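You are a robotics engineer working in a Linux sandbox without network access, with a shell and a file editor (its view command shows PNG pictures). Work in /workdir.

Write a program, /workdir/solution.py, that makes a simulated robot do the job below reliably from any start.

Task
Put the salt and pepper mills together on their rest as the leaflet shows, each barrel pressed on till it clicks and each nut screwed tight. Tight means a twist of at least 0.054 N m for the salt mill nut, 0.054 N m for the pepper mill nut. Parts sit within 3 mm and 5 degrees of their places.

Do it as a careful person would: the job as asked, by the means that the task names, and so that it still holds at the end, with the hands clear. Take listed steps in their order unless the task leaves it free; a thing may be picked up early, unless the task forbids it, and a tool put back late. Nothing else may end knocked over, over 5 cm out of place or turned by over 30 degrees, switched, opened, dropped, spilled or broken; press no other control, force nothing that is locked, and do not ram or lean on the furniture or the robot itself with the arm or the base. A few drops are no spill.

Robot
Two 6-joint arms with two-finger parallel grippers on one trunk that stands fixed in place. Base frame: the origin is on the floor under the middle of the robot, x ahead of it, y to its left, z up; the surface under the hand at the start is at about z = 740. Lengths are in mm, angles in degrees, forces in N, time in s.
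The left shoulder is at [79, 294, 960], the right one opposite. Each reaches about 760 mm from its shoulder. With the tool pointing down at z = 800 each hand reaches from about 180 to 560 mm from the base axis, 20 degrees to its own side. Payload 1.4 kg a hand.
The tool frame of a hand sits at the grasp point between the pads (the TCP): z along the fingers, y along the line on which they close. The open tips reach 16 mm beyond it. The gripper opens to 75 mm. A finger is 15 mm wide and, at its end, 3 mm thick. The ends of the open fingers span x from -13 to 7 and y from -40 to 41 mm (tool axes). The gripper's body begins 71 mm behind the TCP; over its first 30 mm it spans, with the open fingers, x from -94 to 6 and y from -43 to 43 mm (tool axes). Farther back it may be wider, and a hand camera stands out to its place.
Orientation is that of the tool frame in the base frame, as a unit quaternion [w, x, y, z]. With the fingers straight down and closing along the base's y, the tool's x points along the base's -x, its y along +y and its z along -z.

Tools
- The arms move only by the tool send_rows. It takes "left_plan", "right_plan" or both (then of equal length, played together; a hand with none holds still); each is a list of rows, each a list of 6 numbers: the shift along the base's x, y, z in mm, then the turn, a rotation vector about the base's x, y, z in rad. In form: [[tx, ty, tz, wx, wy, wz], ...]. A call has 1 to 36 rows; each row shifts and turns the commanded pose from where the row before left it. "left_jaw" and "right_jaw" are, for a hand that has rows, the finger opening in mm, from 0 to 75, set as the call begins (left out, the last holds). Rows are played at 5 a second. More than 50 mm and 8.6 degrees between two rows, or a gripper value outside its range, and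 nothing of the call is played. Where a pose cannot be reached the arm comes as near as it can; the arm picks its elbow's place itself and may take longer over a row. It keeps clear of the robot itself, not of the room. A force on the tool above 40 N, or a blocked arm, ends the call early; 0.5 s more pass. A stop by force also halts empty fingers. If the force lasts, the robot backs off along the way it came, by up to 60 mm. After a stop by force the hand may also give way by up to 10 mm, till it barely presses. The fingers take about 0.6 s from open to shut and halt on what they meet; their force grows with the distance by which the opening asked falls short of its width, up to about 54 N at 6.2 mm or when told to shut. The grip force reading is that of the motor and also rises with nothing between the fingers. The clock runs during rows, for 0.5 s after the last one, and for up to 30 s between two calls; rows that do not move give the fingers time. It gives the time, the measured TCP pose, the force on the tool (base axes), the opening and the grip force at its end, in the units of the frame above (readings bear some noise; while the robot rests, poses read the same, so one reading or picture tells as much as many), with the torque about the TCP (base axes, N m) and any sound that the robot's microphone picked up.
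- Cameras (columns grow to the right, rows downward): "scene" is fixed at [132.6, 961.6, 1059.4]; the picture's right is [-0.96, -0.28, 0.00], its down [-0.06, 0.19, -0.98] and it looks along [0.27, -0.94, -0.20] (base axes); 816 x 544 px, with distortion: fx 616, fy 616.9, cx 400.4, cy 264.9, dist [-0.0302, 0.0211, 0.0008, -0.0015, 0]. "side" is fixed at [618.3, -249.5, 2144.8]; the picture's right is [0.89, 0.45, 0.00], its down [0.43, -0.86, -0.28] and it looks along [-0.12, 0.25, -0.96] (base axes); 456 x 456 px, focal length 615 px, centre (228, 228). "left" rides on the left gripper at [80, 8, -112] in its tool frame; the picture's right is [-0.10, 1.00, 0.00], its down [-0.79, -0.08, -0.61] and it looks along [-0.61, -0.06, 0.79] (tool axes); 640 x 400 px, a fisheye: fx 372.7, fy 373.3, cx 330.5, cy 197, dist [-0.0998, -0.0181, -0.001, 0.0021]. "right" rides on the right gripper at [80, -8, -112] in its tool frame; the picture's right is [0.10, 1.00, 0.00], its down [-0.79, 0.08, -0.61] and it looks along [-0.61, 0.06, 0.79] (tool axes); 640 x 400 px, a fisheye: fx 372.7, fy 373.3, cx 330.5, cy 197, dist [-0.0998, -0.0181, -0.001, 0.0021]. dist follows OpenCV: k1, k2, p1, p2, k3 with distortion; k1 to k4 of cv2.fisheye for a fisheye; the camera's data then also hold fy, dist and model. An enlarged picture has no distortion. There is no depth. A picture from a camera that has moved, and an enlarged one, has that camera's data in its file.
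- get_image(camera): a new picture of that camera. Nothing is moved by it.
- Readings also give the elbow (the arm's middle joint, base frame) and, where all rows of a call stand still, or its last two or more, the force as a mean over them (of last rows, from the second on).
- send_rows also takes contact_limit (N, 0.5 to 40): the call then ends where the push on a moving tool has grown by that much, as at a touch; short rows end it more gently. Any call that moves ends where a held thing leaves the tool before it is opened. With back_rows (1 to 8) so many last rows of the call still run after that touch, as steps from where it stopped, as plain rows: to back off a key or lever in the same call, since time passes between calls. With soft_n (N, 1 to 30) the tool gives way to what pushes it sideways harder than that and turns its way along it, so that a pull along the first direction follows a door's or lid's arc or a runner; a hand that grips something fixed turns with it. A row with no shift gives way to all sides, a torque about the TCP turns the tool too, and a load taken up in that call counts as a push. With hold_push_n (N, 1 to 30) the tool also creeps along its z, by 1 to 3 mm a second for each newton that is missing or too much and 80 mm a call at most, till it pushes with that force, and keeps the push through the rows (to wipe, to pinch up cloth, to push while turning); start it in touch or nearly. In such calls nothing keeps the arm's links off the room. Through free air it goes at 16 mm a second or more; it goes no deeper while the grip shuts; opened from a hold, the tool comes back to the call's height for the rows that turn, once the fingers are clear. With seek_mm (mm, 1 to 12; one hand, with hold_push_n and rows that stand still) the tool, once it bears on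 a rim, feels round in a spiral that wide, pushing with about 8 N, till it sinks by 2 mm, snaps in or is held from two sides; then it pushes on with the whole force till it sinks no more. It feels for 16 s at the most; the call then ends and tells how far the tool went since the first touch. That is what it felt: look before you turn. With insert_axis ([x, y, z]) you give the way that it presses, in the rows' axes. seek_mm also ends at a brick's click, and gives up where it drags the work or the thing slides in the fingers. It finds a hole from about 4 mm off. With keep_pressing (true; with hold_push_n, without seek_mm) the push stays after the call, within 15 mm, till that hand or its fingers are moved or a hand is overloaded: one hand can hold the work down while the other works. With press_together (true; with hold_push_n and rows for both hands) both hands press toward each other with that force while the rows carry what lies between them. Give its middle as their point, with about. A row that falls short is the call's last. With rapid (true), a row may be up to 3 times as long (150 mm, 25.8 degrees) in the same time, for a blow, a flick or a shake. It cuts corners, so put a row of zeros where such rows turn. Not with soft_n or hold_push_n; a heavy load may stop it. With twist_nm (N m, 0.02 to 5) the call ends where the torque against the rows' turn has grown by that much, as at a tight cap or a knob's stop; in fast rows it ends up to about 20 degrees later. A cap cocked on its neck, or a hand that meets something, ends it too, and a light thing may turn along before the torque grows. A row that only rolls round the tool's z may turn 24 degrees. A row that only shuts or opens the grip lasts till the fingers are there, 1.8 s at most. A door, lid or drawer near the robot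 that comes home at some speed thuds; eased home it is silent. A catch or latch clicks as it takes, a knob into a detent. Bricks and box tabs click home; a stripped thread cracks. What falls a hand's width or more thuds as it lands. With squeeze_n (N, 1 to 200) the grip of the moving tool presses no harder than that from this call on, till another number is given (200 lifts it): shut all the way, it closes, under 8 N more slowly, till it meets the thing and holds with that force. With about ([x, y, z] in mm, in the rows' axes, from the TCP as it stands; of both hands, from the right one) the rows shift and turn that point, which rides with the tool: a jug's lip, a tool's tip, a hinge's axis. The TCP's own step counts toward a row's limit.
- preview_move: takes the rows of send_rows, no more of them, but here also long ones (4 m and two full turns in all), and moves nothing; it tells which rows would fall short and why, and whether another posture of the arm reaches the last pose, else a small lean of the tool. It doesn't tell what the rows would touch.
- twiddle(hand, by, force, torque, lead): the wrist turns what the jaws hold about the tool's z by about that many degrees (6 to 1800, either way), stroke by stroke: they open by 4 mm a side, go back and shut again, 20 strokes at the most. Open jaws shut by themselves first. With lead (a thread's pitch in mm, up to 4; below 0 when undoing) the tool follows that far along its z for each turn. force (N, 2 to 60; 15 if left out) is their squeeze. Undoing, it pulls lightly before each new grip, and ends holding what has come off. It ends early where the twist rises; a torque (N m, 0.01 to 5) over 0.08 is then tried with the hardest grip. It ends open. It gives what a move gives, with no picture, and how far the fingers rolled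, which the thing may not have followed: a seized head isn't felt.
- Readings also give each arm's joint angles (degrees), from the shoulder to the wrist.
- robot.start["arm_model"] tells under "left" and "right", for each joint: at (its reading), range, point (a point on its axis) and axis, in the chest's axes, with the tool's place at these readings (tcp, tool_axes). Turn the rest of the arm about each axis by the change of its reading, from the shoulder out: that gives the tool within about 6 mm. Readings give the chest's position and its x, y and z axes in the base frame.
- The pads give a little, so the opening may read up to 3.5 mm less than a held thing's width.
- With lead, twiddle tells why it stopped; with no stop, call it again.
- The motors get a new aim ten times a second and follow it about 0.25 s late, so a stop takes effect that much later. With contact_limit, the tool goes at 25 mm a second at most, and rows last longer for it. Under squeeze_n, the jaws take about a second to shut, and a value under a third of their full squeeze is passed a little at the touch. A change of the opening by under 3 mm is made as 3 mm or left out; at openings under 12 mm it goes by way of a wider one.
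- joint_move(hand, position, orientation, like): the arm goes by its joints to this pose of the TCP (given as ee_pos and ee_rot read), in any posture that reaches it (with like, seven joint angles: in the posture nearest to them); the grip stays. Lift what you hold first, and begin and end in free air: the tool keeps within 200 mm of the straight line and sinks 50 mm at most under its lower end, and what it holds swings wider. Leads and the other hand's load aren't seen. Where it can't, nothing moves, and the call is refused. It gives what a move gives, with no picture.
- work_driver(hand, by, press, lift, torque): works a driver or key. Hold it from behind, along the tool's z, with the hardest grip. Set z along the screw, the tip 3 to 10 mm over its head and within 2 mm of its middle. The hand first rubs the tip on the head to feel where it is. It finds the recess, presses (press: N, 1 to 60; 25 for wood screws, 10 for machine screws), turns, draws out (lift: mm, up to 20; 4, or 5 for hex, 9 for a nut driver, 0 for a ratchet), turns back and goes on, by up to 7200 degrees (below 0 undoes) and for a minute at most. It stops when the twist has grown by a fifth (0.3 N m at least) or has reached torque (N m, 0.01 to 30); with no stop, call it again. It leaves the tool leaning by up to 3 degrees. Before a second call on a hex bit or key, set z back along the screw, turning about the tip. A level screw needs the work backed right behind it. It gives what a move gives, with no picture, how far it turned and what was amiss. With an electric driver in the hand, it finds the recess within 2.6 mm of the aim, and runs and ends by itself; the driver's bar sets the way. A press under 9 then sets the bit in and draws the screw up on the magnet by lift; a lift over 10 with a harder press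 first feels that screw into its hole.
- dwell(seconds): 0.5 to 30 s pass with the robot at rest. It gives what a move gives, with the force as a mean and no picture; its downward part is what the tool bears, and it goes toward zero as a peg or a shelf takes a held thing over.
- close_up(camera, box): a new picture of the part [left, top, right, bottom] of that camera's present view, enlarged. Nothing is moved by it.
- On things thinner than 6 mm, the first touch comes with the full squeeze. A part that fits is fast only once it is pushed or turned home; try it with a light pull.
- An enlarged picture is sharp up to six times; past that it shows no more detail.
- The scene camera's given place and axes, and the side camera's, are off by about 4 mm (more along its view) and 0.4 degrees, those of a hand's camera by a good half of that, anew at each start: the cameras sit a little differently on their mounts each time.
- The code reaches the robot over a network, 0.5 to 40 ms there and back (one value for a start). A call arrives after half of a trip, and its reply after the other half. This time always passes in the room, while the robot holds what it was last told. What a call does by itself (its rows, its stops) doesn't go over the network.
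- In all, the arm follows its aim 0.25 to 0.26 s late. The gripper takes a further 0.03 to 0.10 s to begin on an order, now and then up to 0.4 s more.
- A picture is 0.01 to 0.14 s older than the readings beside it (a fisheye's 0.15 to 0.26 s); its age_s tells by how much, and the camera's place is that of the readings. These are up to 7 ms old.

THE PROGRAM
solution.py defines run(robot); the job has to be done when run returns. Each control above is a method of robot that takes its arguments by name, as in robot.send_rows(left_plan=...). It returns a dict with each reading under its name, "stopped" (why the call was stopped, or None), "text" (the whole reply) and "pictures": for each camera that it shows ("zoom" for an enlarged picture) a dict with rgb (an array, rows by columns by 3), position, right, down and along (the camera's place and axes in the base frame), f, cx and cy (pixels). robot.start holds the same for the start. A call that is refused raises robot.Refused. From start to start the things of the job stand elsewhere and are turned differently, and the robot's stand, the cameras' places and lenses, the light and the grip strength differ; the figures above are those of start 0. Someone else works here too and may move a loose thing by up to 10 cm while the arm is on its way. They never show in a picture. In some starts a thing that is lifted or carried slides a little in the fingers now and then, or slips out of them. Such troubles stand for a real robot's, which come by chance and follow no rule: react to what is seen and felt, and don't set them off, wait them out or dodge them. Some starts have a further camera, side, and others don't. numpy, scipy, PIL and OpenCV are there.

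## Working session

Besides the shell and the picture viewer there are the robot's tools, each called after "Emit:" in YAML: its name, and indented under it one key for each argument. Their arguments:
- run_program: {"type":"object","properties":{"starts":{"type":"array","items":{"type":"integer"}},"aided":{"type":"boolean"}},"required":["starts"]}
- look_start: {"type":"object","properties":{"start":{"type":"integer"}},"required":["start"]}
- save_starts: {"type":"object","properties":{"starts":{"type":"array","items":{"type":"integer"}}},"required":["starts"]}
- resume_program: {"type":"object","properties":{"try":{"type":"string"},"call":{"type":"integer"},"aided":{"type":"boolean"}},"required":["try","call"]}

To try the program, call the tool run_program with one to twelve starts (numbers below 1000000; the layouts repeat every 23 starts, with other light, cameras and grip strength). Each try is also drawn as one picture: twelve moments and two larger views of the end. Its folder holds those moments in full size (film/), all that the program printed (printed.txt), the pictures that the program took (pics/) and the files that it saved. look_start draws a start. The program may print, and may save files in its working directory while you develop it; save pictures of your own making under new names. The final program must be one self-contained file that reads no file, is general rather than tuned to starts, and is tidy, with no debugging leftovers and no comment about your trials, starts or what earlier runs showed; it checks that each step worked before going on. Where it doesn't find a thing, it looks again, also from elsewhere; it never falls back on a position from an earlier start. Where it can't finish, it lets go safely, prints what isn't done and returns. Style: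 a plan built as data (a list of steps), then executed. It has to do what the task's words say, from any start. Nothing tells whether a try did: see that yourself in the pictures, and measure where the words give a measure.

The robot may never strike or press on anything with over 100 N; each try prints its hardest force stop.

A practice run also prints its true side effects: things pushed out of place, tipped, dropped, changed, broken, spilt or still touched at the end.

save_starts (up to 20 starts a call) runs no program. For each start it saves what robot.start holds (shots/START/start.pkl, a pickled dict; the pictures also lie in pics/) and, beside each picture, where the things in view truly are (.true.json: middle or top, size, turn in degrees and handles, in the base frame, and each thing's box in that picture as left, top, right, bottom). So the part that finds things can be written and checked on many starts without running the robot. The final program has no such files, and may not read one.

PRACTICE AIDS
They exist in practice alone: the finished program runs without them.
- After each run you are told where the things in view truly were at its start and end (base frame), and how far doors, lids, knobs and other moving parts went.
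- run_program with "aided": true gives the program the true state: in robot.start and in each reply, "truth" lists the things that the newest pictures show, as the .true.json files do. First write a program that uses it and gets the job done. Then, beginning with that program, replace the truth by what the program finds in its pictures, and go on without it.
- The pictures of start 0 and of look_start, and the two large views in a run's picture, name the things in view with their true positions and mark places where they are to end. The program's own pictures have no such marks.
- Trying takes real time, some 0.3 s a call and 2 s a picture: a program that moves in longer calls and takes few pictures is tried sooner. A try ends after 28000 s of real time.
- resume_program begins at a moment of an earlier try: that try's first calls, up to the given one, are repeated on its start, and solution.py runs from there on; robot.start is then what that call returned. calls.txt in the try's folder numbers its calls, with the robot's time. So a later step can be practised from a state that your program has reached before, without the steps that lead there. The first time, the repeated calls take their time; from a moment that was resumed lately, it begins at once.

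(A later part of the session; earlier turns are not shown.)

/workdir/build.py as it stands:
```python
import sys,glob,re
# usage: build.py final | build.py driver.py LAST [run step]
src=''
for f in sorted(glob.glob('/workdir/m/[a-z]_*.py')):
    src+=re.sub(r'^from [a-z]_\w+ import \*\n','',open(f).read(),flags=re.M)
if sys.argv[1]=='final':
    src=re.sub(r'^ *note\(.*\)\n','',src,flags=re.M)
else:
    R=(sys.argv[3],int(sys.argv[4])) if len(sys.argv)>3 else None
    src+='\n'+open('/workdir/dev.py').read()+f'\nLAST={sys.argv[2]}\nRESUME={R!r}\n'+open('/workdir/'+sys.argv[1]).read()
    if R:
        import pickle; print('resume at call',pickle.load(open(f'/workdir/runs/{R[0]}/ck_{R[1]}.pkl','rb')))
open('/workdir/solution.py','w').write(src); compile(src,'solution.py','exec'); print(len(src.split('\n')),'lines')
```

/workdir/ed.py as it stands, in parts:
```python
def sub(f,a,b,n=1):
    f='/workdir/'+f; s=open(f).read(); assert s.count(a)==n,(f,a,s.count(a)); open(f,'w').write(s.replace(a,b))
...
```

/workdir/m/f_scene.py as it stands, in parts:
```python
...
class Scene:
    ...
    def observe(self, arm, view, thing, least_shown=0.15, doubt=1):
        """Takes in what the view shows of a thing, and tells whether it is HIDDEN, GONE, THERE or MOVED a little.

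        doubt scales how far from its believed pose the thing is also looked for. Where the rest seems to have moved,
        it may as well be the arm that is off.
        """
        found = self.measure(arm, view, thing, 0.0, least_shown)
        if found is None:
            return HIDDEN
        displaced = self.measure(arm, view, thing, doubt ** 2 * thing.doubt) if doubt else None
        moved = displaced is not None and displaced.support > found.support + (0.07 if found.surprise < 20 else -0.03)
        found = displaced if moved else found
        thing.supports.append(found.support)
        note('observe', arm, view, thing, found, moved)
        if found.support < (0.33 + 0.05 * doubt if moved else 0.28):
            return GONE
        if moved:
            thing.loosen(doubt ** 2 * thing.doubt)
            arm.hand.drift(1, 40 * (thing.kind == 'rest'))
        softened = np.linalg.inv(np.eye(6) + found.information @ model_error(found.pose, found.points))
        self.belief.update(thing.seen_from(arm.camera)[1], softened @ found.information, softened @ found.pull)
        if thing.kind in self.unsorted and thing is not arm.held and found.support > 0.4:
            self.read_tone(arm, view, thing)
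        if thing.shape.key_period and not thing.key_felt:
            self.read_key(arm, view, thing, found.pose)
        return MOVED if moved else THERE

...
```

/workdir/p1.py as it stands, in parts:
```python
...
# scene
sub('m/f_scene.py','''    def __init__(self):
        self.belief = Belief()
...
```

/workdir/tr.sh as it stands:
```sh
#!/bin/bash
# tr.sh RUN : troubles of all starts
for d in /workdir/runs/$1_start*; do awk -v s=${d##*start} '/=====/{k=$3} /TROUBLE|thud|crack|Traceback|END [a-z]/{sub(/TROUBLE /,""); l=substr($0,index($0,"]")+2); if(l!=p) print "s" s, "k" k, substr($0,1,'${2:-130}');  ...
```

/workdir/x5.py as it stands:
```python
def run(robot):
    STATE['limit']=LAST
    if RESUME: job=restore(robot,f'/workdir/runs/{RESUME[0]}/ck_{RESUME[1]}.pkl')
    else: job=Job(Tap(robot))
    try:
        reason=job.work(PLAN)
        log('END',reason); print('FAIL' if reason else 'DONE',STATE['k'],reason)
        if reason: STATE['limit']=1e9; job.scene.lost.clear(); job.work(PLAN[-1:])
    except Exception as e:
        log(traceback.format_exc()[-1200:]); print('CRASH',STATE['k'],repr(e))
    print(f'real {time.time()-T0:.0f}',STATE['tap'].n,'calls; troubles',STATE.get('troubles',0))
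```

```bash
cd /workdir; python3 - <<'EOF'
from ed import *
sub('m/f_scene.py',"if thing.kind in self.unsorted and thing is not arm.held and found.support > 0.4:","if thing.kind in self.unsorted and not isinstance(thing.parent, Hand) and found.support > 0.4:")
EOF
python3 build.py x5.py 9000; OMP_NUM_THREADS=1 python3 mock.py 7 v | cut -c1-900; cat m/a_geometry.py | head -40; cat m/b_shapes.py | sed -n 225,296p
```

```text
2779 lines
7 65s 743c foo:r24/0 w0,85 foo:l30/0 w0,88 sha:r36/1 w1,78 sha:r42/2 w1,84 rin:l-30/12 STOP rin:r-24/4 w3,69 rin:l54/6 w2,84 sle:l42/1 w2,107 sle:r36/1 w2,85 bar:l51/2 w1,75 bar:r72/5 w1,92 col:l24/0 w2,81 col:r24/0 w2,81 hea:l24/1 w2,89 hea:r24/1 w2,82 nut:l30/2 w3,76 [hold r46 turn 36 120 m9] [hold l84 turn 36 50 m-0] nut:l42/4 w3,72 [hold l46 turn 30 130 m10] [hold l90 turn 18 30 m-1]
"""Put the salt and pepper mills together on their rest.

The hand cameras find the parts by fitting edge models to enlarged pictures. The same fits calibrate
the soft arms as they work. The job is a list of steps; each is planned, done and then checked by eye.
Lengths are in mm, forces in N and angles in rad unless a name says otherwise.
"""
import itertools
import re
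from collections import Counter, namedtuple
from contextlib import contextmanager, suppress

import cv2
import numpy as np
from scipy.linalg import block_diag
from scipy.ndimage import gaussian_filter1d
from scipy.spatial import ConvexHull, cKDTree
from scipy.spatial.distance import cdist
from scipy.spatial.transform import Rotation

DEG = np.pi / 180
TABLE = 740.0
UP = np.array([0.0, 0.0, 1.0])


class Trouble(Exception):
    """A move or a check did not come out as planned."""


class NoPath(Trouble):
    """An arm has no free way to a pose, and has not moved."""


class Slip(Trouble):
    """A move was ended because the fingers lost their hold."""


class Hopeless(Exception):
    """Trying again would not help."""




def square_hole_edges(shape, eye):
    return polyline([(SQUARE / 2, -SQUARE / 2, 36), (SQUARE / 2, SQUARE / 2, 36)], 0.4)


def bar_edges(shape, eye):
    a = BAR / 2
    edges = join_edges([polyline([(a, a, BAR_BOTTOM), (a, a, BAR_TOP)], 1.1), polyline([(a, -a, BAR_TOP), (a, a, BAR_TOP)], 1.1)])
    return pick_edges(edges, np.full(len(edges.points), eye[0] > a or eye[1] > a))


def rounded_rectangle(a, b, z, radius):
    lines = []
    for k, (x, y) in enumerate(((1, 1), (-1, 1), (-1, -1), (1, -1))):
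        lines.append(arc((x * (a - radius), y * (b - radius), z), radius, 2.0, k * np.pi / 2, np.pi / 2))
        ends = [(x * a, radius - b, z), (x * a, b - radius, z)] if x == y else [(radius - a, y * b, z), (a - radius, y * b, z)]
        lines.append(polyline(ends, 2.0))
    return lines


def rest_lines():
    """The rest's outline, its two recesses and the dot beside each."""
    circles = [arc((x + dx, y, 20), radius, 2.0) for x in (-50, 50) for dx, y, radius in ((0, 9.5, 28.15), (-28, -36, 8))]
    return rounded_rectangle(100, 52, 20, 12.4) + circles


def finger_lines():
    """The outline of the open fingertips as the hand's camera sees it."""
    corners = (((5.2, 37.5, 12.7), (-6.6, 37.5, 11.7), (-27.1, 37.5, -15.7)),
               ((5.55, 40.23, 13.5), (5.9, 41.83, 3.3), (6.5, 44.37, -13.7)), ((5.2, 37.7, 12.7), (5.2, 38.9, 12.7)))
    return [polyline(np.array(line) * (1, sign, 1), step) for sign in (-1, 1) for line, step in zip(corners, (1, 1, 0.2))]


SLOT, LUG, LUG_BOTTOM, LUG_TOP, LUG_OUT, SQUARE = 6.8, 5.8, 5.2, 11.3, 21.5, 6.4
BRIDGE, BRIDGE_TOP, BAR, BAR_BOTTOM, BAR_TOP = 8.6, 4.0, 5.85, 25.5, 138.0
SHAPES = {
    'rest': Block((-100, -52, 0), (100, 52, 20), rest_lines(), 2 * np.pi),
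    'holder': Block((-62, -26, 0), (62, 26, 18), rounded_rectangle(62, 26, 18, 5), np.pi),
    'fingers': Block((-28, -45, -16), (7, 45, 16), finger_lines(), 2 * np.pi),
    'foot': Lathe([(3.2, 0), (26.2, 0), (27, 0.8), (27, 20), (22.5, 20), (22.5, 27), (21.5, 28), (18.25, 28), (17.25, 27),
                   (17.25, 16), (13, 16), (13, 4), (4.3, 4), (3.2, 3)], (0, 90, 180), slot_edges, np.pi, [(27, 0, 20), (22.5, 20, 28)]),
    'shaft': Shaft([(0, 0), (2.2, 0), (3, 0.8), (3, 3.6), (11.4, 3.6), (11.4, 8), (6.35, BAR_BOTTOM), (3.6, BAR_BOTTOM), (3.6, BAR_TOP),
                    (2.4, BAR_TOP), (2.4, 149.3), (1.7, 150), (0, 150)], (0, 93.5), bar_edges, np.pi / 2, [(11.4, 4, 26), (4.2, 0, 150)]),
    'ring': Lathe([(13, 0), (16.2, 0), (17, 0.8), (17, 22), (10.5, 22), (10.5, 14), (12.3, 0.8)], (0, 90, 180), lug_edges, np.pi,
                  [(17, 0, 22), (LUG_OUT, LUG_BOTTOM, LUG_TOP)]),
    'sleeve': Lathe([(5.5, 0), (7.5, 0), (7.5, 22), (5.5, 22), (4.5, 21), (4.5, 1)], (0, 90)),
    'barrel': Lathe([(23.8, 0), (27, 0), (27, 12), (25.8, 20), (24, 28), (22.9, 36), (22.2, 44), (22.05, 52), (22.5, 60),
                     (23.4, 68), (24.8, 76), (25.5, 81), (25, 84), (16, 84), (16, 60), (17.3, 10), (23.8, 10)], (0, 91.2, 180),
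                    bands=[(27, 0, 24), (24, 24, 72), (25.5, 72, 84)]),
    'collar': Lathe([(6, 0), (14.2, 0), (15, 0.8), (15, 7), (21, 7), (21, 10), (12, 10), (12, 18), (11, 19), (4.5, 19),
                     (4.5, 1.5)], (0, 90, 180), bands=[(21, 0, 10), (12, 10, 19)]),
    'head': Lathe([(0, 0), (24, 0), (25.2, 3), (25.7, 7), (25.9, 12), (26, 17), (25.35, 22), (23.9, 26), (21.55, 29),
                   (18.8, 32), (11, 34.7), (6, 35.7), (0, 36)], (0, 92, 110, 180), square_hole_edges, np.pi / 2),
    'nut': Lathe([(0, 4), (4.1, 0), (7.3, 0), (7.3, 3), (9.8, 5), (9.8, 15), (7, 18), (0, 18)], (0, 82, 180)),
}

# How each part is handled. seat: its height over the floor of the recess. entries: the heights above the seat at which
# it enters another thing closely. slides: the height at which it may be let go. sits: the height under which it is then seen
# to be on. grips: the heights on the part at which it is taken from its top and from its bottom. width: its width there.
Handling = namedtuple('Handling', 'seat entries slides sits grips width')
PARTS = {
    'foot': Handling(0, [(7, 'rest')], 3, 2.4, (17.5, 6), 54),
    'shaft': Handling(0.7, [(12, 'foot')], 2.5, 2.4, (72, 72), 6),
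    'ring': Handling(16, [(12, 'foot')], 4.3, 2.4, (20.5, 2), 34),
    'sleeve': Handling(27.5, [(124, 'shaft')], 35, 2.4, (15, 7), 15),
    'barrel': Handling(20, [(8, 'foot')], 9.5, 9.5, (46, 46), 46),
    'collar': Handling(97, [(54, 'shaft'), (7, 'barrel')], 3.5, 2.4, (20, -1.5), 28),
    'head': Handling(107, [(44, 'shaft')], 5, 2.4, (14, 12), 52),
    'nut': Handling(143, [(8, 'head')], 5.9, 7.3, (12, 8), 19.6),
}
HOVER, RECESS, SHAFT_TIP = 40, 7, 151
```

```bash
cd /workdir; rm -rf m_032; cp -r m m_032; python3 build.py x5.py 9000
```

```text
2779 lines
```

Emit:
run_program:
  starts: [159,161,163,168,169,170,174,179,180,183]

```text
start 159: the program ran to its end; ended at 2172 s after 1375 calls; force stops 0; side effects: none; picture: runs/032_start159/film.png
truly, at the start (base frame, mm): mill rest middle [483.0, 10.0, 750.0], turned -86.0 degrees; salt mill foot middle [344.0, 112.0, 754.0], turned 147.0 degrees; salt mill shaft middle [658.0, -163.0, 828.0], turned -65.0 degrees; salt burr ring middle [470.0, 410.0, 751.0], turned 151.0 degrees; spacer sleeve middle [579.0, 233.0, 751.0], turned 67.0 degrees; guide collar middle [622.0, 50.0, 749.0], turned 18.0 degrees; salt mill head middle [353.0, -136.0, 758.0], turned 113.0 degrees; pepper mill foot middle [385.0, 288.0, 754.0], turned 110.0 degrees; pepper mill shaft middle [631.0, -105.0, 828.0], turned -40.0 degrees; pepper burr ring middle [471.0, -170.0, 751.0], turned 168.0 degrees; spacer sleeve middle [379.0, -265.0, 751.0], turned 58.0 degrees; guide collar middle [343.0, -51.0, 749.0], turned 9.0 degrees; pepper mill head middle [309.0, 204.0, 758.0], turned 97.0 degrees; salt mill barrel middle [503.0, 218.0, 766.0], turned -59.0 degrees; salt mill nut middle [683.0,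 -241.0, 749.0], turned -179.0 degrees; pepper mill barrel middle [565.0, -296.0, 766.0], turned -158.0 degrees
truly, at the end (base frame, mm): mill rest middle [483.0, 10.0, 750.0], turned -86.0 degrees; salt mill foot middle [490.0, 60.0, 767.0], turned 147.0 degrees; salt mill shaft middle [490.0, 59.0, 829.0], turned 87.0 degrees; salt burr ring middle [490.0, 60.0, 780.0], turned 147.0 degrees; spacer sleeve middle [498.0, -39.0, 792.0], turned -64.0 degrees; guide collar middle [490.0, 60.0, 859.0], turned 7.0 degrees; salt mill head middle [490.0, 59.0, 878.0], turned -87.0 degrees; pepper mill foot middle [498.0, -39.0, 767.0], turned 28.0 degrees; pepper mill shaft middle [498.0, -39.0, 829.0], turned -176.0 degrees; pepper burr ring middle [498.0, -39.0, 780.0], turned -153.0 degrees; spacer sleeve middle [490.0, 59.0, 792.0], turned -137.0 degrees; guide collar middle [498.0, -39.0, 860.0], turned -3.0 degrees; pepper mill head middle [498.0, -39.0, 878.0], turned -79.0 degrees; salt mill barrel middle [490.0, 60.0, 815.0], turned 138.0 degrees; salt mill nut middle [490.0, 59.0, 906.0], turned 31.0 degrees; pepper mill barrel middle [497.0, -39.0, 815.0], turned -87.0 degrees
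DONE 27 None
real 2986 1375 calls; troubles 1

start 161: the program ran to its end; ended at 2174 s after 1368 calls; force stops 0; side effects: none; picture: runs/032_start161/film.png
truly, at the start (base frame, mm): mill rest middle [354.0, 15.0, 750.0], turned -165.0 degrees; salt mill foot middle [583.0, -258.0, 754.0], turned -120.0 degrees; salt mill shaft middle [590.0, -157.0, 828.0], turned -90.0 degrees; salt burr ring middle [470.0, 184.0, 751.0], turned 86.0 degrees; spacer sleeve middle [567.0, -7.0, 751.0], turned 97.0 degrees; guide collar middle [751.0, -186.0, 749.0], turned 84.0 degrees; salt mill head middle [519.0, 86.0, 758.0], turned 162.0 degrees; pepper mill foot middle [566.0, 411.0, 754.0], turned -169.0 degrees; pepper mill shaft middle [589.0, -93.0, 828.0], turned -65.0 degrees; pepper burr ring middle [722.0, -90.0, 751.0], turned 174.0 degrees; spacer sleeve middle [620.0, 149.0, 751.0], turned -43.0 degrees; guide collar middle [600.0, 79.0, 749.0], turned -129.0 degrees; pepper mill head middle [248.0, 246.0, 758.0], turned 40.0 degrees; salt mill barrel middle [510.0, 293.0, 766.0], turned -31.0 degrees; salt mill nut middle [377.0, -98.0, 749.0], turned -57.0 degrees; pepper mill barrel middle [457.0, -206.0, 766.0], turned -91.0 degrees
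truly, at the end (base frame, mm): mill rest middle [354.0, 15.0, 750.0], turned -165.0 degrees; salt mill foot middle [405.0, 19.0, 767.0], turned -45.0 degrees; salt mill shaft middle [405.0, 19.0, 829.0], turned -1.0 degrees; salt burr ring middle [406.0, 19.0, 780.0], turned 136.0 degrees; spacer sleeve middle [405.0, 20.0, 792.0], turned 145.0 degrees; guide collar middle [405.0, 19.0, 859.0], turned 88.0 degrees; salt mill head middle [405.0, 19.0, 878.0], turned -175.0 degrees; pepper mill foot middle [308.0, -7.0, 767.0], turned 58.0 degrees; pepper mill shaft middle [308.0, -7.0, 829.0], turned 47.0 degrees; pepper burr ring middle [308.0, -7.0, 780.0], turned -121.0 degrees; spacer sleeve middle [307.0, -7.0, 792.0], turned 20.0 degrees; guide collar middle [308.0, -7.0, 859.0], turned -170.0 degrees; pepper mill head middle [308.0, -7.0, 878.0], turned 143.0 degrees; salt mill barrel middle [405.0, 19.0, 815.0], turned 88.0 degrees; salt mill nut middle [405.0, 19.0, 906.0], turned 23.0 degrees; pepper mill barrel middle [308.0, -7.0, 815.0], turned -132.0 degrees
DONE 27 None
real 2970 1368 calls; troubles 0

start 163: the program ran to its end; ended at 2329 s after 1454 calls; force stops 0; side effects: none; picture: runs/032_start163/film.png
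truly, at the start (base frame, mm): mill rest middle [486.0, 69.0, 750.0], turned -95.0 degrees; salt mill foot middle [608.0, 194.0, 754.0], turned 148.0 degrees; salt mill shaft middle [580.0, -152.0, 828.0], turned -60.0 degrees; salt burr ring middle [406.0, 298.0, 751.0], turned -157.0 degrees; spacer sleeve middle [645.0, -40.0, 751.0], turned 158.0 degrees; guide collar middle [373.0, -240.0, 749.0], turned 9.0 degrees; salt mill head middle [355.0, -30.0, 758.0], turned -55.0 degrees; pepper mill foot middle [334.0, 210.0, 754.0], turned 97.0 degrees; pepper mill shaft middle [547.0, -97.0, 828.0], turned -35.0 degrees; pepper burr ring middle [369.0, -337.0, 751.0], turned 27.0 degrees; spacer sleeve middle [458.0, -217.0, 751.0], turned -26.0 degrees; guide collar middle [625.0, 317.0, 749.0], turned -64.0 degrees; pepper mill head middle [548.0, 350.0, 758.0], turned 5.0 degrees; salt mill barrel middle [537.0, 277.0, 766.0], turned -1.0 degrees; salt mill nut middle [484.0, -282.0, 749.0], turned 173.0 degrees; pepper mill barrel middle [655.0, -283.0, 766.0], turned -20.0 degrees
truly, at the end (base frame, mm): mill rest middle [486.0, 69.0, 750.0], turned -95.0 degrees; salt mill foot middle [501.0, 117.0, 767.0], turned 158.0 degrees; salt mill shaft middle [500.0, 117.0, 829.0], turned 162.0 degrees; salt burr ring middle [501.0, 117.0, 780.0], turned 157.0 degrees; spacer sleeve middle [500.0, 117.0, 792.0], turned 6.0 degrees; guide collar middle [492.0, 18.0, 859.0], turned 25.0 degrees; salt mill head middle [500.0, 117.0, 878.0], turned 167.0 degrees; pepper mill foot middle [492.0, 18.0, 767.0], turned 136.0 degrees; pepper mill shaft middle [492.0, 18.0, 829.0], turned 39.0 degrees; pepper burr ring middle [492.0, 17.0, 780.0], turned 136.0 degrees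; spacer sleeve middle [492.0, 18.0, 792.0], turned 89.0 degrees; guide collar middle [500.0, 117.0, 859.0], turned -111.0 degrees; pepper mill head middle [492.0, 18.0, 878.0], turned 46.0 degrees; salt mill barrel middle [501.0, 117.0, 815.0], turned 125.0 degrees; salt mill nut middle [500.0, 117.0, 906.0], turned 124.0 degrees; pepper mill barrel middle [492.0, 17.0, 815.0], turned 156.0 degrees
DONE 27 None
real 3362 1454 calls; troubles 0

start 168: the program ran to its end; ended at 2510 s after 1568 calls; force stops 0; side effects: none; picture: runs/032_start168/film.png
truly, at the start (base frame, mm): mill rest middle [480.0, -20.0, 750.0], turned -90.0 degrees; salt mill foot middle [369.0, -370.0, 754.0], turned -141.0 degrees; salt mill shaft middle [637.0, -103.0, 828.0], turned -72.0 degrees; salt burr ring middle [211.0, 159.0, 751.0], turned 12.0 degrees; spacer sleeve middle [271.0, 228.0, 751.0], turned 70.0 degrees; guide collar middle [388.0, -193.0, 749.0], turned 83.0 degrees; salt mill head middle [352.0, 36.0, 758.0], turned -112.0 degrees; pepper mill foot middle [461.0, 307.0, 754.0], turned -82.0 degrees; pepper mill shaft middle [618.0, -42.0, 828.0], turned -47.0 degrees; pepper burr ring middle [305.0, -211.0, 751.0], turned 149.0 degrees; spacer sleeve middle [653.0, 67.0, 751.0], turned -57.0 degrees; guide collar middle [502.0, 195.0, 749.0], turned -177.0 degrees; pepper mill head middle [516.0, -207.0, 758.0], turned -90.0 degrees; salt mill barrel middle [423.0, 172.0, 766.0], turned 93.0 degrees; salt mill nut middle [381.0, -136.0, 749.0], turned -85.0 degrees; pepper mill barrel middle [629.0, -362.0, 766.0], turned 70.0 degrees
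truly, at the end (base frame, mm): mill rest middle [480.0, -20.0, 750.0], turned -90.0 degrees; salt mill foot middle [490.0, 29.0, 767.0], turned -43.0 degrees; salt mill shaft middle [489.0, 29.0, 829.0], turned -164.0 degrees; salt burr ring middle [490.0, 29.0, 780.0], turned 137.0 degrees; spacer sleeve middle [491.0, -70.0, 792.0], turned 71.0 degrees; guide collar middle [490.0, 29.0, 859.0], turned 108.0 degrees; salt mill head middle [489.0, 29.0, 878.0], turned 112.0 degrees; pepper mill foot middle [491.0, -70.0, 767.0], turned -151.0 degrees; pepper mill shaft middle [491.0, -70.0, 829.0], turned -13.0 degrees; pepper burr ring middle [491.0, -70.0, 780.0], turned -150.0 degrees; spacer sleeve middle [489.0, 29.0, 792.0], turned 161.0 degrees; guide collar middle [491.0, -70.0, 859.0], turned 134.0 degrees; pepper mill head middle [491.0, -70.0, 878.0], turned -8.0 degrees; salt mill barrel middle [490.0, 29.0, 815.0], turned 148.0 degrees; salt mill nut middle [489.0, 29.0, 906.0], turned -138.0 degrees; pepper mill barrel middle [491.0, -70.0, 815.0], turned -124.0 degrees
DONE 27 None
real 3502 1568 calls; troubles 3

start 169: the program ran to its end; ended at 2372 s after 1427 calls; force stops 0; side effects: none; picture: runs/032_start169/film.png
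truly, at the start (base frame, mm): mill rest middle [473.0, 35.0, 750.0], turned -90.0 degrees; salt mill foot middle [271.0, -26.0, 754.0], turned 23.0 degrees; salt mill shaft middle [651.0, -125.0, 828.0], turned -71.0 degrees; salt burr ring middle [498.0, 337.0, 751.0], turned -6.0 degrees; spacer sleeve middle [549.0, 147.0, 751.0], turned -57.0 degrees; guide collar middle [704.0, -217.0, 749.0], turned 62.0 degrees; salt mill head middle [414.0, 293.0, 758.0], turned -124.0 degrees; pepper mill foot middle [301.0, 452.0, 754.0], turned 36.0 degrees; pepper mill shaft middle [630.0, -65.0, 828.0], turned -46.0 degrees; pepper burr ring middle [332.0, 129.0, 751.0], turned -167.0 degrees; spacer sleeve middle [579.0, 87.0, 751.0], turned -83.0 degrees; guide collar middle [420.0, 209.0, 749.0], turned 156.0 degrees; pepper mill head middle [600.0, 218.0, 758.0], turned -126.0 degrees; salt mill barrel middle [607.0, 346.0, 766.0], turned 7.0 degrees; salt mill nut middle [348.0, -179.0, 749.0], turned 84.0 degrees; pepper mill barrel middle [519.0, -179.0, 766.0], turned 127.0 degrees
truly, at the end (base frame, mm): mill rest middle [473.0, 35.0, 750.0], turned -90.0 degrees; salt mill foot middle [483.0, 84.0, 767.0], turned -23.0 degrees; salt mill shaft middle [484.0, 84.0, 829.0], turned -5.0 degrees; salt burr ring middle [484.0, 84.0, 780.0], turned -24.0 degrees; spacer sleeve middle [483.0, -15.0, 792.0], turned -76.0 degrees; guide collar middle [483.0, -16.0, 859.0], turned 67.0 degrees; salt mill head middle [484.0, 85.0, 878.0], turned -94.0 degrees; pepper mill foot middle [483.0, -15.0, 767.0], turned -133.0 degrees; pepper mill shaft middle [483.0, -15.0, 829.0], turned -2.0 degrees; pepper burr ring middle [483.0, -15.0, 780.0], turned -133.0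 degrees; spacer sleeve middle [483.0, 84.0, 792.0], turned -32.0 degrees; guide collar middle [483.0, 84.0, 859.0], turned 116.0 degrees; pepper mill head middle [483.0, -15.0, 878.0], turned -87.0 degrees; salt mill barrel middle [483.0, 84.0, 815.0], turned 146.0 degrees; salt mill nut middle [484.0, 84.0, 906.0], turned -147.0 degrees; pepper mill barrel middle [483.0, -16.0, 815.0], turned -132.0 degrees
DONE 27 None
real 3328 1427 calls; troubles 1

start 170: the program ran to its end; ended at 2551 s after 1623 calls; force stops 0; side effects: none; picture: runs/032_start170/film.png
truly, at the start (base frame, mm): mill rest middle [562.0, 134.0, 750.0], turned -8.0 degrees; salt mill foot middle [273.0, -94.0, 754.0], turned -14.0 degrees; salt mill shaft middle [544.0, -81.0, 828.0], turned -79.0 degrees; salt burr ring middle [410.0, 203.0, 751.0], turned 78.0 degrees; spacer sleeve middle [384.0, 354.0, 751.0], turned 1.0 degrees; guide collar middle [405.0, -197.0, 749.0], turned -143.0 degrees; salt mill head middle [396.0, 99.0, 758.0], turned 163.0 degrees; pepper mill foot middle [340.0, 233.0, 754.0], turned 178.0 degrees; pepper mill shaft middle [531.0, -18.0, 828.0], turned -54.0 degrees; pepper burr ring middle [344.0, -14.0, 751.0], turned -68.0 degrees; spacer sleeve middle [659.0, -140.0, 751.0], turned 49.0 degrees; guide collar middle [429.0, 279.0, 749.0], turned -40.0 degrees; pepper mill head middle [621.0, 258.0, 758.0], turned 96.0 degrees; salt mill barrel middle [525.0, 370.0, 766.0], turned 42.0 degrees; salt mill nut middle [679.0, -7.0, 749.0], turned 48.0 degrees; pepper mill barrel middle [432.0, -276.0, 766.0], turned 179.0 degrees
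truly, at the end (base frame, mm): mill rest middle [562.0, 134.0, 750.0], turned -8.0 degrees; salt mill foot middle [514.0, 150.0, 767.0], turned -13.0 degrees; salt mill shaft middle [514.0, 150.0, 829.0], turned -73.0 degrees; salt burr ring middle [515.0, 150.0, 780.0], turned -13.0 degrees; spacer sleeve middle [514.0, 150.0, 792.0], turned -98.0 degrees; guide collar middle [613.0, 136.0, 859.0], turned -126.0 degrees; salt mill head middle [514.0, 150.0, 878.0], turned 113.0 degrees; pepper mill foot middle [613.0, 136.0, 767.0], turned 164.0 degrees; pepper mill shaft middle [614.0, 136.0, 829.0], turned 25.0 degrees; pepper burr ring middle [613.0, 136.0, 780.0], turned -16.0 degrees; spacer sleeve middle [614.0, 136.0, 792.0], turned -174.0 degrees; guide collar middle [514.0, 150.0, 859.0], turned -73.0 degrees; pepper mill head middle [614.0, 136.0, 878.0], turned 121.0 degrees; salt mill barrel middle [514.0, 150.0, 815.0], turned 168.0 degrees; salt mill nut middle [514.0, 150.0, 906.0], turned 46.0 degrees; pepper mill barrel middle [613.0, 136.0, 815.0], turned 64.0 degrees
DONE 27 None
real 3503 1623 calls; troubles 1

start 174: the program ran to its end; ended at 2290 s after 1501 calls; force stops 0; side effects: none; picture: runs/032_start174/film.png
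truly, at the start (base frame, mm): mill rest middle [490.0, -82.0, 750.0], turned -91.0 degrees; salt mill foot middle [371.0, -242.0, 754.0], turned 26.0 degrees; salt mill shaft middle [530.0, -320.0, 828.0], turned -114.0 degrees; salt burr ring middle [576.0, 279.0, 751.0], turned -75.0 degrees; spacer sleeve middle [525.0, 101.0, 751.0], turned 43.0 degrees; guide collar middle [374.0, -92.0, 749.0], turned -97.0 degrees; salt mill head middle [376.0, 34.0, 758.0], turned 60.0 degrees; pepper mill foot middle [269.0, 170.0, 754.0], turned -2.0 degrees; pepper mill shaft middle [556.0, -262.0, 828.0], turned -89.0 degrees; pepper burr ring middle [473.0, -457.0, 751.0], turned 24.0 degrees; spacer sleeve middle [462.0, 144.0, 751.0], turned -143.0 degrees; guide collar middle [471.0, 250.0, 749.0], turned 144.0 degrees; pepper mill head middle [604.0, -25.0, 758.0], turned 82.0 degrees; salt mill barrel middle [574.0, 173.0, 766.0], turned 99.0 degrees; salt mill nut middle [435.0, -353.0, 749.0], turned 145.0 degrees; pepper mill barrel middle [622.0, -124.0, 766.0], turned -163.0 degrees
truly, at the end (base frame, mm): mill rest middle [490.0, -82.0, 750.0], turned -91.0 degrees; salt mill foot middle [501.0, -32.0, 767.0], turned 24.0 degrees; salt mill shaft middle [501.0, -33.0, 829.0], turned 148.0 degrees; salt burr ring middle [502.0, -33.0, 780.0], turned 24.0 degrees; spacer sleeve middle [501.0, -32.0, 792.0], turned -133.0 degrees; guide collar middle [500.0, -132.0, 859.0], turned -115.0 degrees; salt mill head middle [501.0, -33.0, 878.0], turned -116.0 degrees; pepper mill foot middle [500.0, -132.0, 767.0], turned 8.0 degrees; pepper mill shaft middle [500.0, -132.0, 829.0], turned 105.0 degrees; pepper burr ring middle [500.0, -132.0, 780.0],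 turned 8.0 degrees; spacer sleeve middle [500.0, -131.0, 792.0], turned -7.0 degrees; guide collar middle [501.0, -33.0, 859.0], turned 101.0 degrees; pepper mill head middle [500.0, -132.0, 878.0], turned -158.0 degrees; salt mill barrel middle [502.0, -33.0, 815.0], turned 135.0 degrees; salt mill nut middle [501.0, -33.0, 906.0], turned 112.0 degrees; pepper mill barrel middle [500.0, -132.0, 815.0], turned -82.0 degrees
DONE 27 None
real 3134 1501 calls; troubles 1

start 179: the program ran to its end; ended at 2059 s after 1301 calls; force stops 0; side effects: none; picture: runs/032_start179/film.png
truly, at the start (base frame, mm): mill rest middle [378.0, -35.0, 750.0], turned 4.0 degrees; salt mill foot middle [519.0, -146.0, 754.0], turned -110.0 degrees; salt mill shaft middle [562.0, -49.0, 828.0], turned -80.0 degrees; salt burr ring middle [545.0, 164.0, 751.0], turned -97.0 degrees; spacer sleeve middle [628.0, -123.0, 751.0], turned 59.0 degrees; guide collar middle [400.0, -300.0, 749.0], turned -123.0 degrees; salt mill head middle [351.0, 258.0, 758.0], turned -106.0 degrees; pepper mill foot middle [456.0, 288.0, 754.0], turned 25.0 degrees; pepper mill shaft middle [551.0, 14.0, 828.0], turned -55.0 degrees; pepper burr ring middle [395.0, -196.0, 751.0], turned -89.0 degrees; spacer sleeve middle [353.0, 80.0, 751.0], turned -180.0 degrees; guide collar middle [281.0, 71.0, 749.0], turned 157.0 degrees; pepper mill head middle [615.0, 202.0, 758.0], turned 21.0 degrees; salt mill barrel middle [575.0, 314.0, 766.0], turned 158.0 degrees; salt mill nut middle [582.0, -148.0, 749.0], turned 16.0 degrees; pepper mill barrel middle [602.0, -278.0, 766.0], turned 111.0 degrees
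truly, at the end (base frame, mm): mill rest middle [378.0, -35.0, 750.0], turned 4.0 degrees; salt mill foot middle [327.0, -29.0, 767.0], turned -134.0 degrees; salt mill shaft middle [326.0, -29.0, 829.0], turned -19.0 degrees; salt burr ring middle [327.0, -29.0, 780.0], turned -133.0 degrees; spacer sleeve middle [326.0, -29.0, 792.0], turned 135.0 degrees; guide collar middle [327.0, -29.0, 859.0], turned -95.0 degrees; salt mill head middle [326.0, -29.0, 878.0], turned -103.0 degrees; pepper mill foot middle [428.0, -21.0, 767.0], turned 30.0 degrees; pepper mill shaft middle [427.0, -21.0, 829.0], turned 159.0 degrees; pepper burr ring middle [428.0, -21.0, 780.0], turned -150.0 degrees; spacer sleeve middle [427.0, -22.0, 792.0], turned 38.0 degrees; guide collar middle [427.0, -21.0, 860.0], turned 124.0 degrees; pepper mill head middle [427.0, -22.0, 878.0], turned 166.0 degrees; salt mill barrel middle [326.0, -29.0, 815.0], turned 66.0 degrees; salt mill nut middle [326.0, -29.0, 906.0], turned 108.0 degrees; pepper mill barrel middle [427.0, -21.0, 815.0], turned -94.0 degrees
DONE 27 None
real 2943 1301 calls; troubles 0

start 180: the program ran to its end; ended at 2545 s after 1556 calls; force stops 0; side effects: none; picture: runs/032_start180/film.png
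truly, at the start (base frame, mm): mill rest middle [535.0, 144.0, 750.0], turned -89.0 degrees; salt mill foot middle [309.0, -157.0, 754.0], turned 102.0 degrees; salt mill shaft middle [476.0, -153.0, 828.0], turned -108.0 degrees; salt burr ring middle [369.0, 223.0, 751.0], turned -3.0 degrees; spacer sleeve middle [623.0, 23.0, 751.0], turned -49.0 degrees; guide collar middle [566.0, -330.0, 749.0], turned 36.0 degrees; salt mill head middle [645.0, 93.0, 758.0], turned 98.0 degrees; pepper mill foot middle [533.0, 352.0, 754.0], turned -2.0 degrees; pepper mill shaft middle [497.0, -93.0, 828.0], turned -83.0 degrees; pepper burr ring middle [318.0, -67.0, 751.0], turned -52.0 degrees; spacer sleeve middle [304.0, 138.0, 751.0], turned -64.0 degrees; guide collar middle [502.0, -13.0, 749.0], turned -153.0 degrees; pepper mill head middle [298.0, 20.0, 758.0], turned 149.0 degrees; salt mill barrel middle [350.0, 317.0, 766.0], turned 5.0 degrees; salt mill nut middle [366.0, 5.0, 749.0], turned 76.0 degrees; pepper mill barrel middle [756.0, -187.0, 766.0], turned 78.0 degrees
truly, at the end (base frame, mm): mill rest middle [535.0, 144.0, 750.0], turned -90.0 degrees; salt mill foot middle [545.0, 193.0, 767.0], turned 166.0 degrees; salt mill shaft middle [546.0, 193.0, 829.0], turned 150.0 degrees; salt burr ring middle [546.0, 193.0, 780.0], turned -14.0 degrees; spacer sleeve middle [547.0, 93.0, 792.0], turned 124.0 degrees; guide collar middle [546.0, 194.0, 859.0], turned 103.0 degrees; salt mill head middle [546.0, 193.0, 878.0], turned 65.0 degrees; pepper mill foot middle [546.0, 93.0, 767.0], turned -39.0 degrees; pepper mill shaft middle [547.0, 93.0, 829.0], turned -175.0 degrees; pepper burr ring middle [547.0, 93.0, 780.0], turned -39.0 degrees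; spacer sleeve middle [546.0, 194.0, 792.0], turned -130.0 degrees; guide collar middle [547.0, 93.0, 859.0], turned -156.0 degrees; pepper mill head middle [547.0, 93.0, 878.0], turned 11.0 degrees; salt mill barrel middle [545.0, 193.0, 815.0], turned 166.0 degrees; salt mill nut middle [546.0, 193.0, 906.0], turned 8.0 degrees; pepper mill barrel middle [546.0, 94.0, 815.0], turned 177.0 degrees
DONE 27 None
real 3292 1556 calls; troubles 2

start 183: the program ran to its end; ended at 2341 s after 1593 calls; force stops 0; side effects: none; picture: runs/032_start183/film.png
truly, at the start (base frame, mm): mill rest middle [457.0, 87.0, 750.0], turned 177.0 degrees; salt mill foot middle [388.0, -114.0, 754.0], turned -35.0 degrees; salt mill shaft middle [673.0, -200.0, 828.0], turned -60.0 degrees; salt burr ring middle [694.0, 365.0, 751.0], turned 110.0 degrees; spacer sleeve middle [557.0, 388.0, 751.0], turned -156.0 degrees; guide collar middle [530.0, -180.0, 749.0], turned 115.0 degrees; salt mill head middle [600.0, -28.0, 758.0], turned -42.0 degrees; pepper mill foot middle [486.0, 321.0, 754.0], turned -70.0 degrees; pepper mill shaft middle [640.0, -145.0, 828.0], turned -35.0 degrees; pepper burr ring middle [503.0, -331.0, 751.0], turned -52.0 degrees; spacer sleeve middle [611.0, 39.0, 751.0], turned 166.0 degrees; guide collar middle [627.0, 94.0, 749.0], turned -33.0 degrees; pepper mill head middle [439.0, 230.0, 758.0], turned -165.0 degrees; salt mill barrel middle [618.0, 226.0, 766.0], turned -151.0 degrees; salt mill nut middle [410.0, -259.0, 749.0], turned 34.0 degrees; pepper mill barrel middle [495.0, -60.0, 766.0], turned -148.0 degrees
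truly, at the end (base frame, mm): mill rest middle [457.0, 87.0, 750.0], turned 177.0 degrees; salt mill foot middle [506.0, 73.0, 767.0], turned -34.0 degrees; salt mill shaft middle [507.0, 73.0, 829.0], turned -121.0 degrees; salt burr ring middle [507.0, 74.0, 780.0], turned 146.0 degrees; spacer sleeve middle [507.0, 73.0, 792.0], turned 66.0 degrees; guide collar middle [406.0, 79.0, 859.0], turned 153.0 degrees; salt mill head middle [507.0, 73.0, 878.0], turned -115.0 degrees; pepper mill foot middle [406.0, 79.0, 767.0], turned -42.0 degrees; pepper mill shaft middle [406.0, 79.0, 829.0], turned 109.0 degrees; pepper burr ring middle [406.0, 79.0, 780.0], turned 138.0 degrees; spacer sleeve middle [405.0, 80.0, 792.0], turned -22.0 degrees; guide collar middle [507.0, 73.0, 860.0], turned -42.0 degrees; pepper mill head middle [406.0, 79.0, 878.0], turned 25.0 degrees; salt mill barrel middle [507.0, 73.0, 815.0], turned 78.0 degrees; salt mill nut middle [507.0, 73.0, 906.0], turned 8.0 degrees; pepper mill barrel middle [406.0, 79.0, 815.0], turned 160.0 degrees
DONE 27 None
real 3168 1593 calls; troubles 0
```

```bash
cd /workdir; ./tr.sh 032 170; for d in runs/032_start*; do echo "${d##*start}: $(grep THING $d/log.txt | awk '{k=$3; for(i=1;i<=NF;i++) if($i=="tone") t=$(i+1); printf "%s %s ", substr(k,1,3), t}' | cut -c1-260)"; done; for d in runs/032_start*; do echo "${d##*start}: $(grep -E '===== (2|3|4) ' $d/log.txt | awk '{printf "%s %s | ", $1,$(NF-4)}')"; done
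```

```text
s159 k11 [423] !! send_rows stopped in row 12 (left hand): the held thing left the tool; the commanded pose is now the measured one heard: thud | stopped in row 12 (left hand): th
s159 k11 [423] the left arm was stopped: stopped in row 12 (left hand): the held thing left the tool; the commanded pose is now the measured one
s168 k7 [331] the shaft is held up 18 mm above its seat
s168 k7 [364] the shaft is held up 7 mm above its seat
s169 k7 [301] the shaft is held up 11 mm above its seat
s170 k8 [375] a pose was out of the reach of the left arm
s174 k20 [860] the nut is not where it should be
s180 k18 [803] a pose is beyond the reach of the left arm
159: bar 0.71 bar -3.11 col 0.00 col 0.00 foo 0.02 foo -3.22 hea -3.47 hea -0.51 hol 0.00 nut -4.06 nut -0.31 res 0.00 rin 0.70 rin -1.55 sha -0.13 sha -1.04 sle 0.00 sle 0.00 
161: bar 0.38 bar -2.89 col 0.00 col 0.00 foo -3.88 foo -0.29 hea -0.27 hea -3.14 hol 0.00 nut -3.73 nut -0.53 res 0.00 rin 0.50 rin -1.42 sha -0.18 sha -1.28 sle 0.00 sle 0.00 
163: bar -2.67 bar -0.38 col 0.00 col 0.00 foo -2.98 foo -0.22 hea -0.14 hea -2.18 hol 0.00 nut -0.35 nut -3.88 res 0.00 rin -1.67 rin 0.30 sha -0.25 sha -0.97 sle 0.00 sle 0.00 
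168: bar 0.44 bar -3.68 col 0.00 col 0.00 foo -3.67 foo -0.65 hea -0.33 hea -3.65 hol 0.00 nut -3.78 nut -0.32 res 0.00 rin 0.79 rin -1.33 sha -0.21 sha -0.99 sle 0.00 sle 0.00 
169: bar -2.70 bar -0.14 col 0.00 col 0.00 foo -0.42 foo -3.52 hea -3.52 hea -0.57 hol 0.00 nut -0.41 nut -3.89 res 0.00 rin -1.97 rin 0.47 sha -0.19 sha -1.12 sle 0.00 sle 0.00 
170: bar -2.89 bar -0.66 col 0.00 col 0.00 foo -1.19 foo -3.04 hea -0.92 hea -3.28 hol 0.00 nut -0.23 nut -3.56 res 0.00 rin -1.30 rin 0.73 sha -0.18 sha -1.14 sle 0.00 sle 0.00 
174: bar 0.22 bar -3.49 col 0.00 col 0.00 foo -3.65 foo -0.42 hea -0.46 hea -3.71 hol 0.00 nut -3.99 nut -0.24 res 0.00 rin 0.86 rin -2.23 sha -0.20 sha -1.20 sle 0.00 sle 0.00 
179: bar 0.42 bar -2.73 col 0.00 col 0.00 foo -4.20 foo -0.54 hea -0.02 hea -3.81 hol 0.00 nut -4.29 nut -0.24 res 0.00 rin 0.59 rin -1.21 sha -0.09 sha -1.05 sle 0.00 sle 0.00 
180: bar -3.63 bar -0.56 col 0.00 col 0.00 foo -1.44 foo -3.54 hea -2.86 hea -0.72 hol 0.00 nut -0.63 nut -3.94 res 0.00 rin -1.74 rin 0.67 sha -0.30 sha -1.15 sle 0.00 sle 0.00 
183: bar -2.82 bar -0.02 col 0.00 col 0.00 foo -0.58 foo -3.95 hea -0.39 hea -3.67 hol 0.00 nut -0.44 nut -3.98 res 0.00 rin -1.19 rin 0.66 sha -0.17 sha -1.05 sle 0.00 sle 0.00 
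159: [23] 40 | [94] 145 | [96] 150 | 
161: [29] 58 | [91] 156 | [91] 156 | 
163: [27] 58 | [82] 146 | [85] 154 | 
168: [23] 40 | [101] 159 | [107] 182 | 
169: [26] 49 | [90] 162 | [90] 162 | 
170: [26] 49 | [106] 194 | [106] 194 | 
174: [23] 40 | [93] 173 | [97] 180 | 
179: [23] 40 | [80] 127 | [80] 127 | 
180: [26] 47 | [82] 134 | [86] 144 | 
183: [32] 59 | [85] 144 | [85] 144 | 
```

```bash
cd /workdir; for d in runs/032_start*; do echo "${d##*start}: $(awk '/=====/{k=$3; if(k==22||k==25) printf " || "} /turned/{ if(k==22||k==25) printf "%s:%s ", $4, $8-($9>0?$9:0)}' $d/log.txt)"; done; ls runs/032_start159/film; python3 - <<'EOF'
import cv2,glob,numpy as np
print(cv2.imread('/workdir/runs/032_start159/film.png').shape)
EOF
```

```text
159:  || 24:150 26:120 28:140  || 24:170 26:180 
161:  || 24:140 26:170  || 24:180 26:100 28:130 30:160 
163:  || 24:90 32:110 40:100 48:130 54:250 54:320  || 24:130 32:190 34:150 
168:  || 24:110 32:110 40:140 42:120 44:110 46:110 48:300  || 24:180 26:120 28:140 
169:  || 24:120 32:230 34:130 36:270  || 24:150 26:110 28:210 
170:  || 24:50 26:60 34:160 36:60 38:140  || 24:140 26:130 28:130 30:190 
174:  || 24:170 26:110 28:270  || 24:160 26:210 
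179:  || 24:90 32:90 40:150 42:190  || 24:30 26:70 34:200 36:240 
180:  || 24:170 26:140  || 24:120 32:230 34:230 
183:  || 24:-40 26:30 28:190 30:190  || 24:110 32:160 34:160 
00_0s.png
01_55s.png
02_108s.png
03_184s.png
04_295s.png
05_459s.png
06_762s.png
07_947s.png
08_1171s.png
09_1446s.png
10_1777s.png
11_2172s.png
(1000, 1280, 3)
```

```bash
cd /workdir; cat > fin.py <<'EOF'
import cv2,glob,sys,numpy as np
tiles=[]
for d in sorted(glob.glob(f'/workdir/runs/{sys.argv[1]}_start*')):
    f=sorted(glob.glob(d+'/pics/*_zoom.png'),key=lambda f:int(f.split('/')[-1].split('_')[0]))
    for g in (f[-3],f[-1]):
        im=cv2.resize(cv2.imread(g),(250,250),interpolation=cv2.INTER_AREA); im=(255*(im/255.)**.8).astype(np.uint8)
        cv2.putText(im,d.split('start')[1],(4,18),0,.6,(0,255,255),2); tiles.append(im)
while len(tiles)%6: tiles.append(0*tiles[0])
cv2.imwrite('/workdir/pics/m.png',np.vstack([np.hstack(tiles[i:i+6]) for i in range(0,len(tiles),6)]))
EOF
python3 fin.py 032
```

```text
(no output)
```

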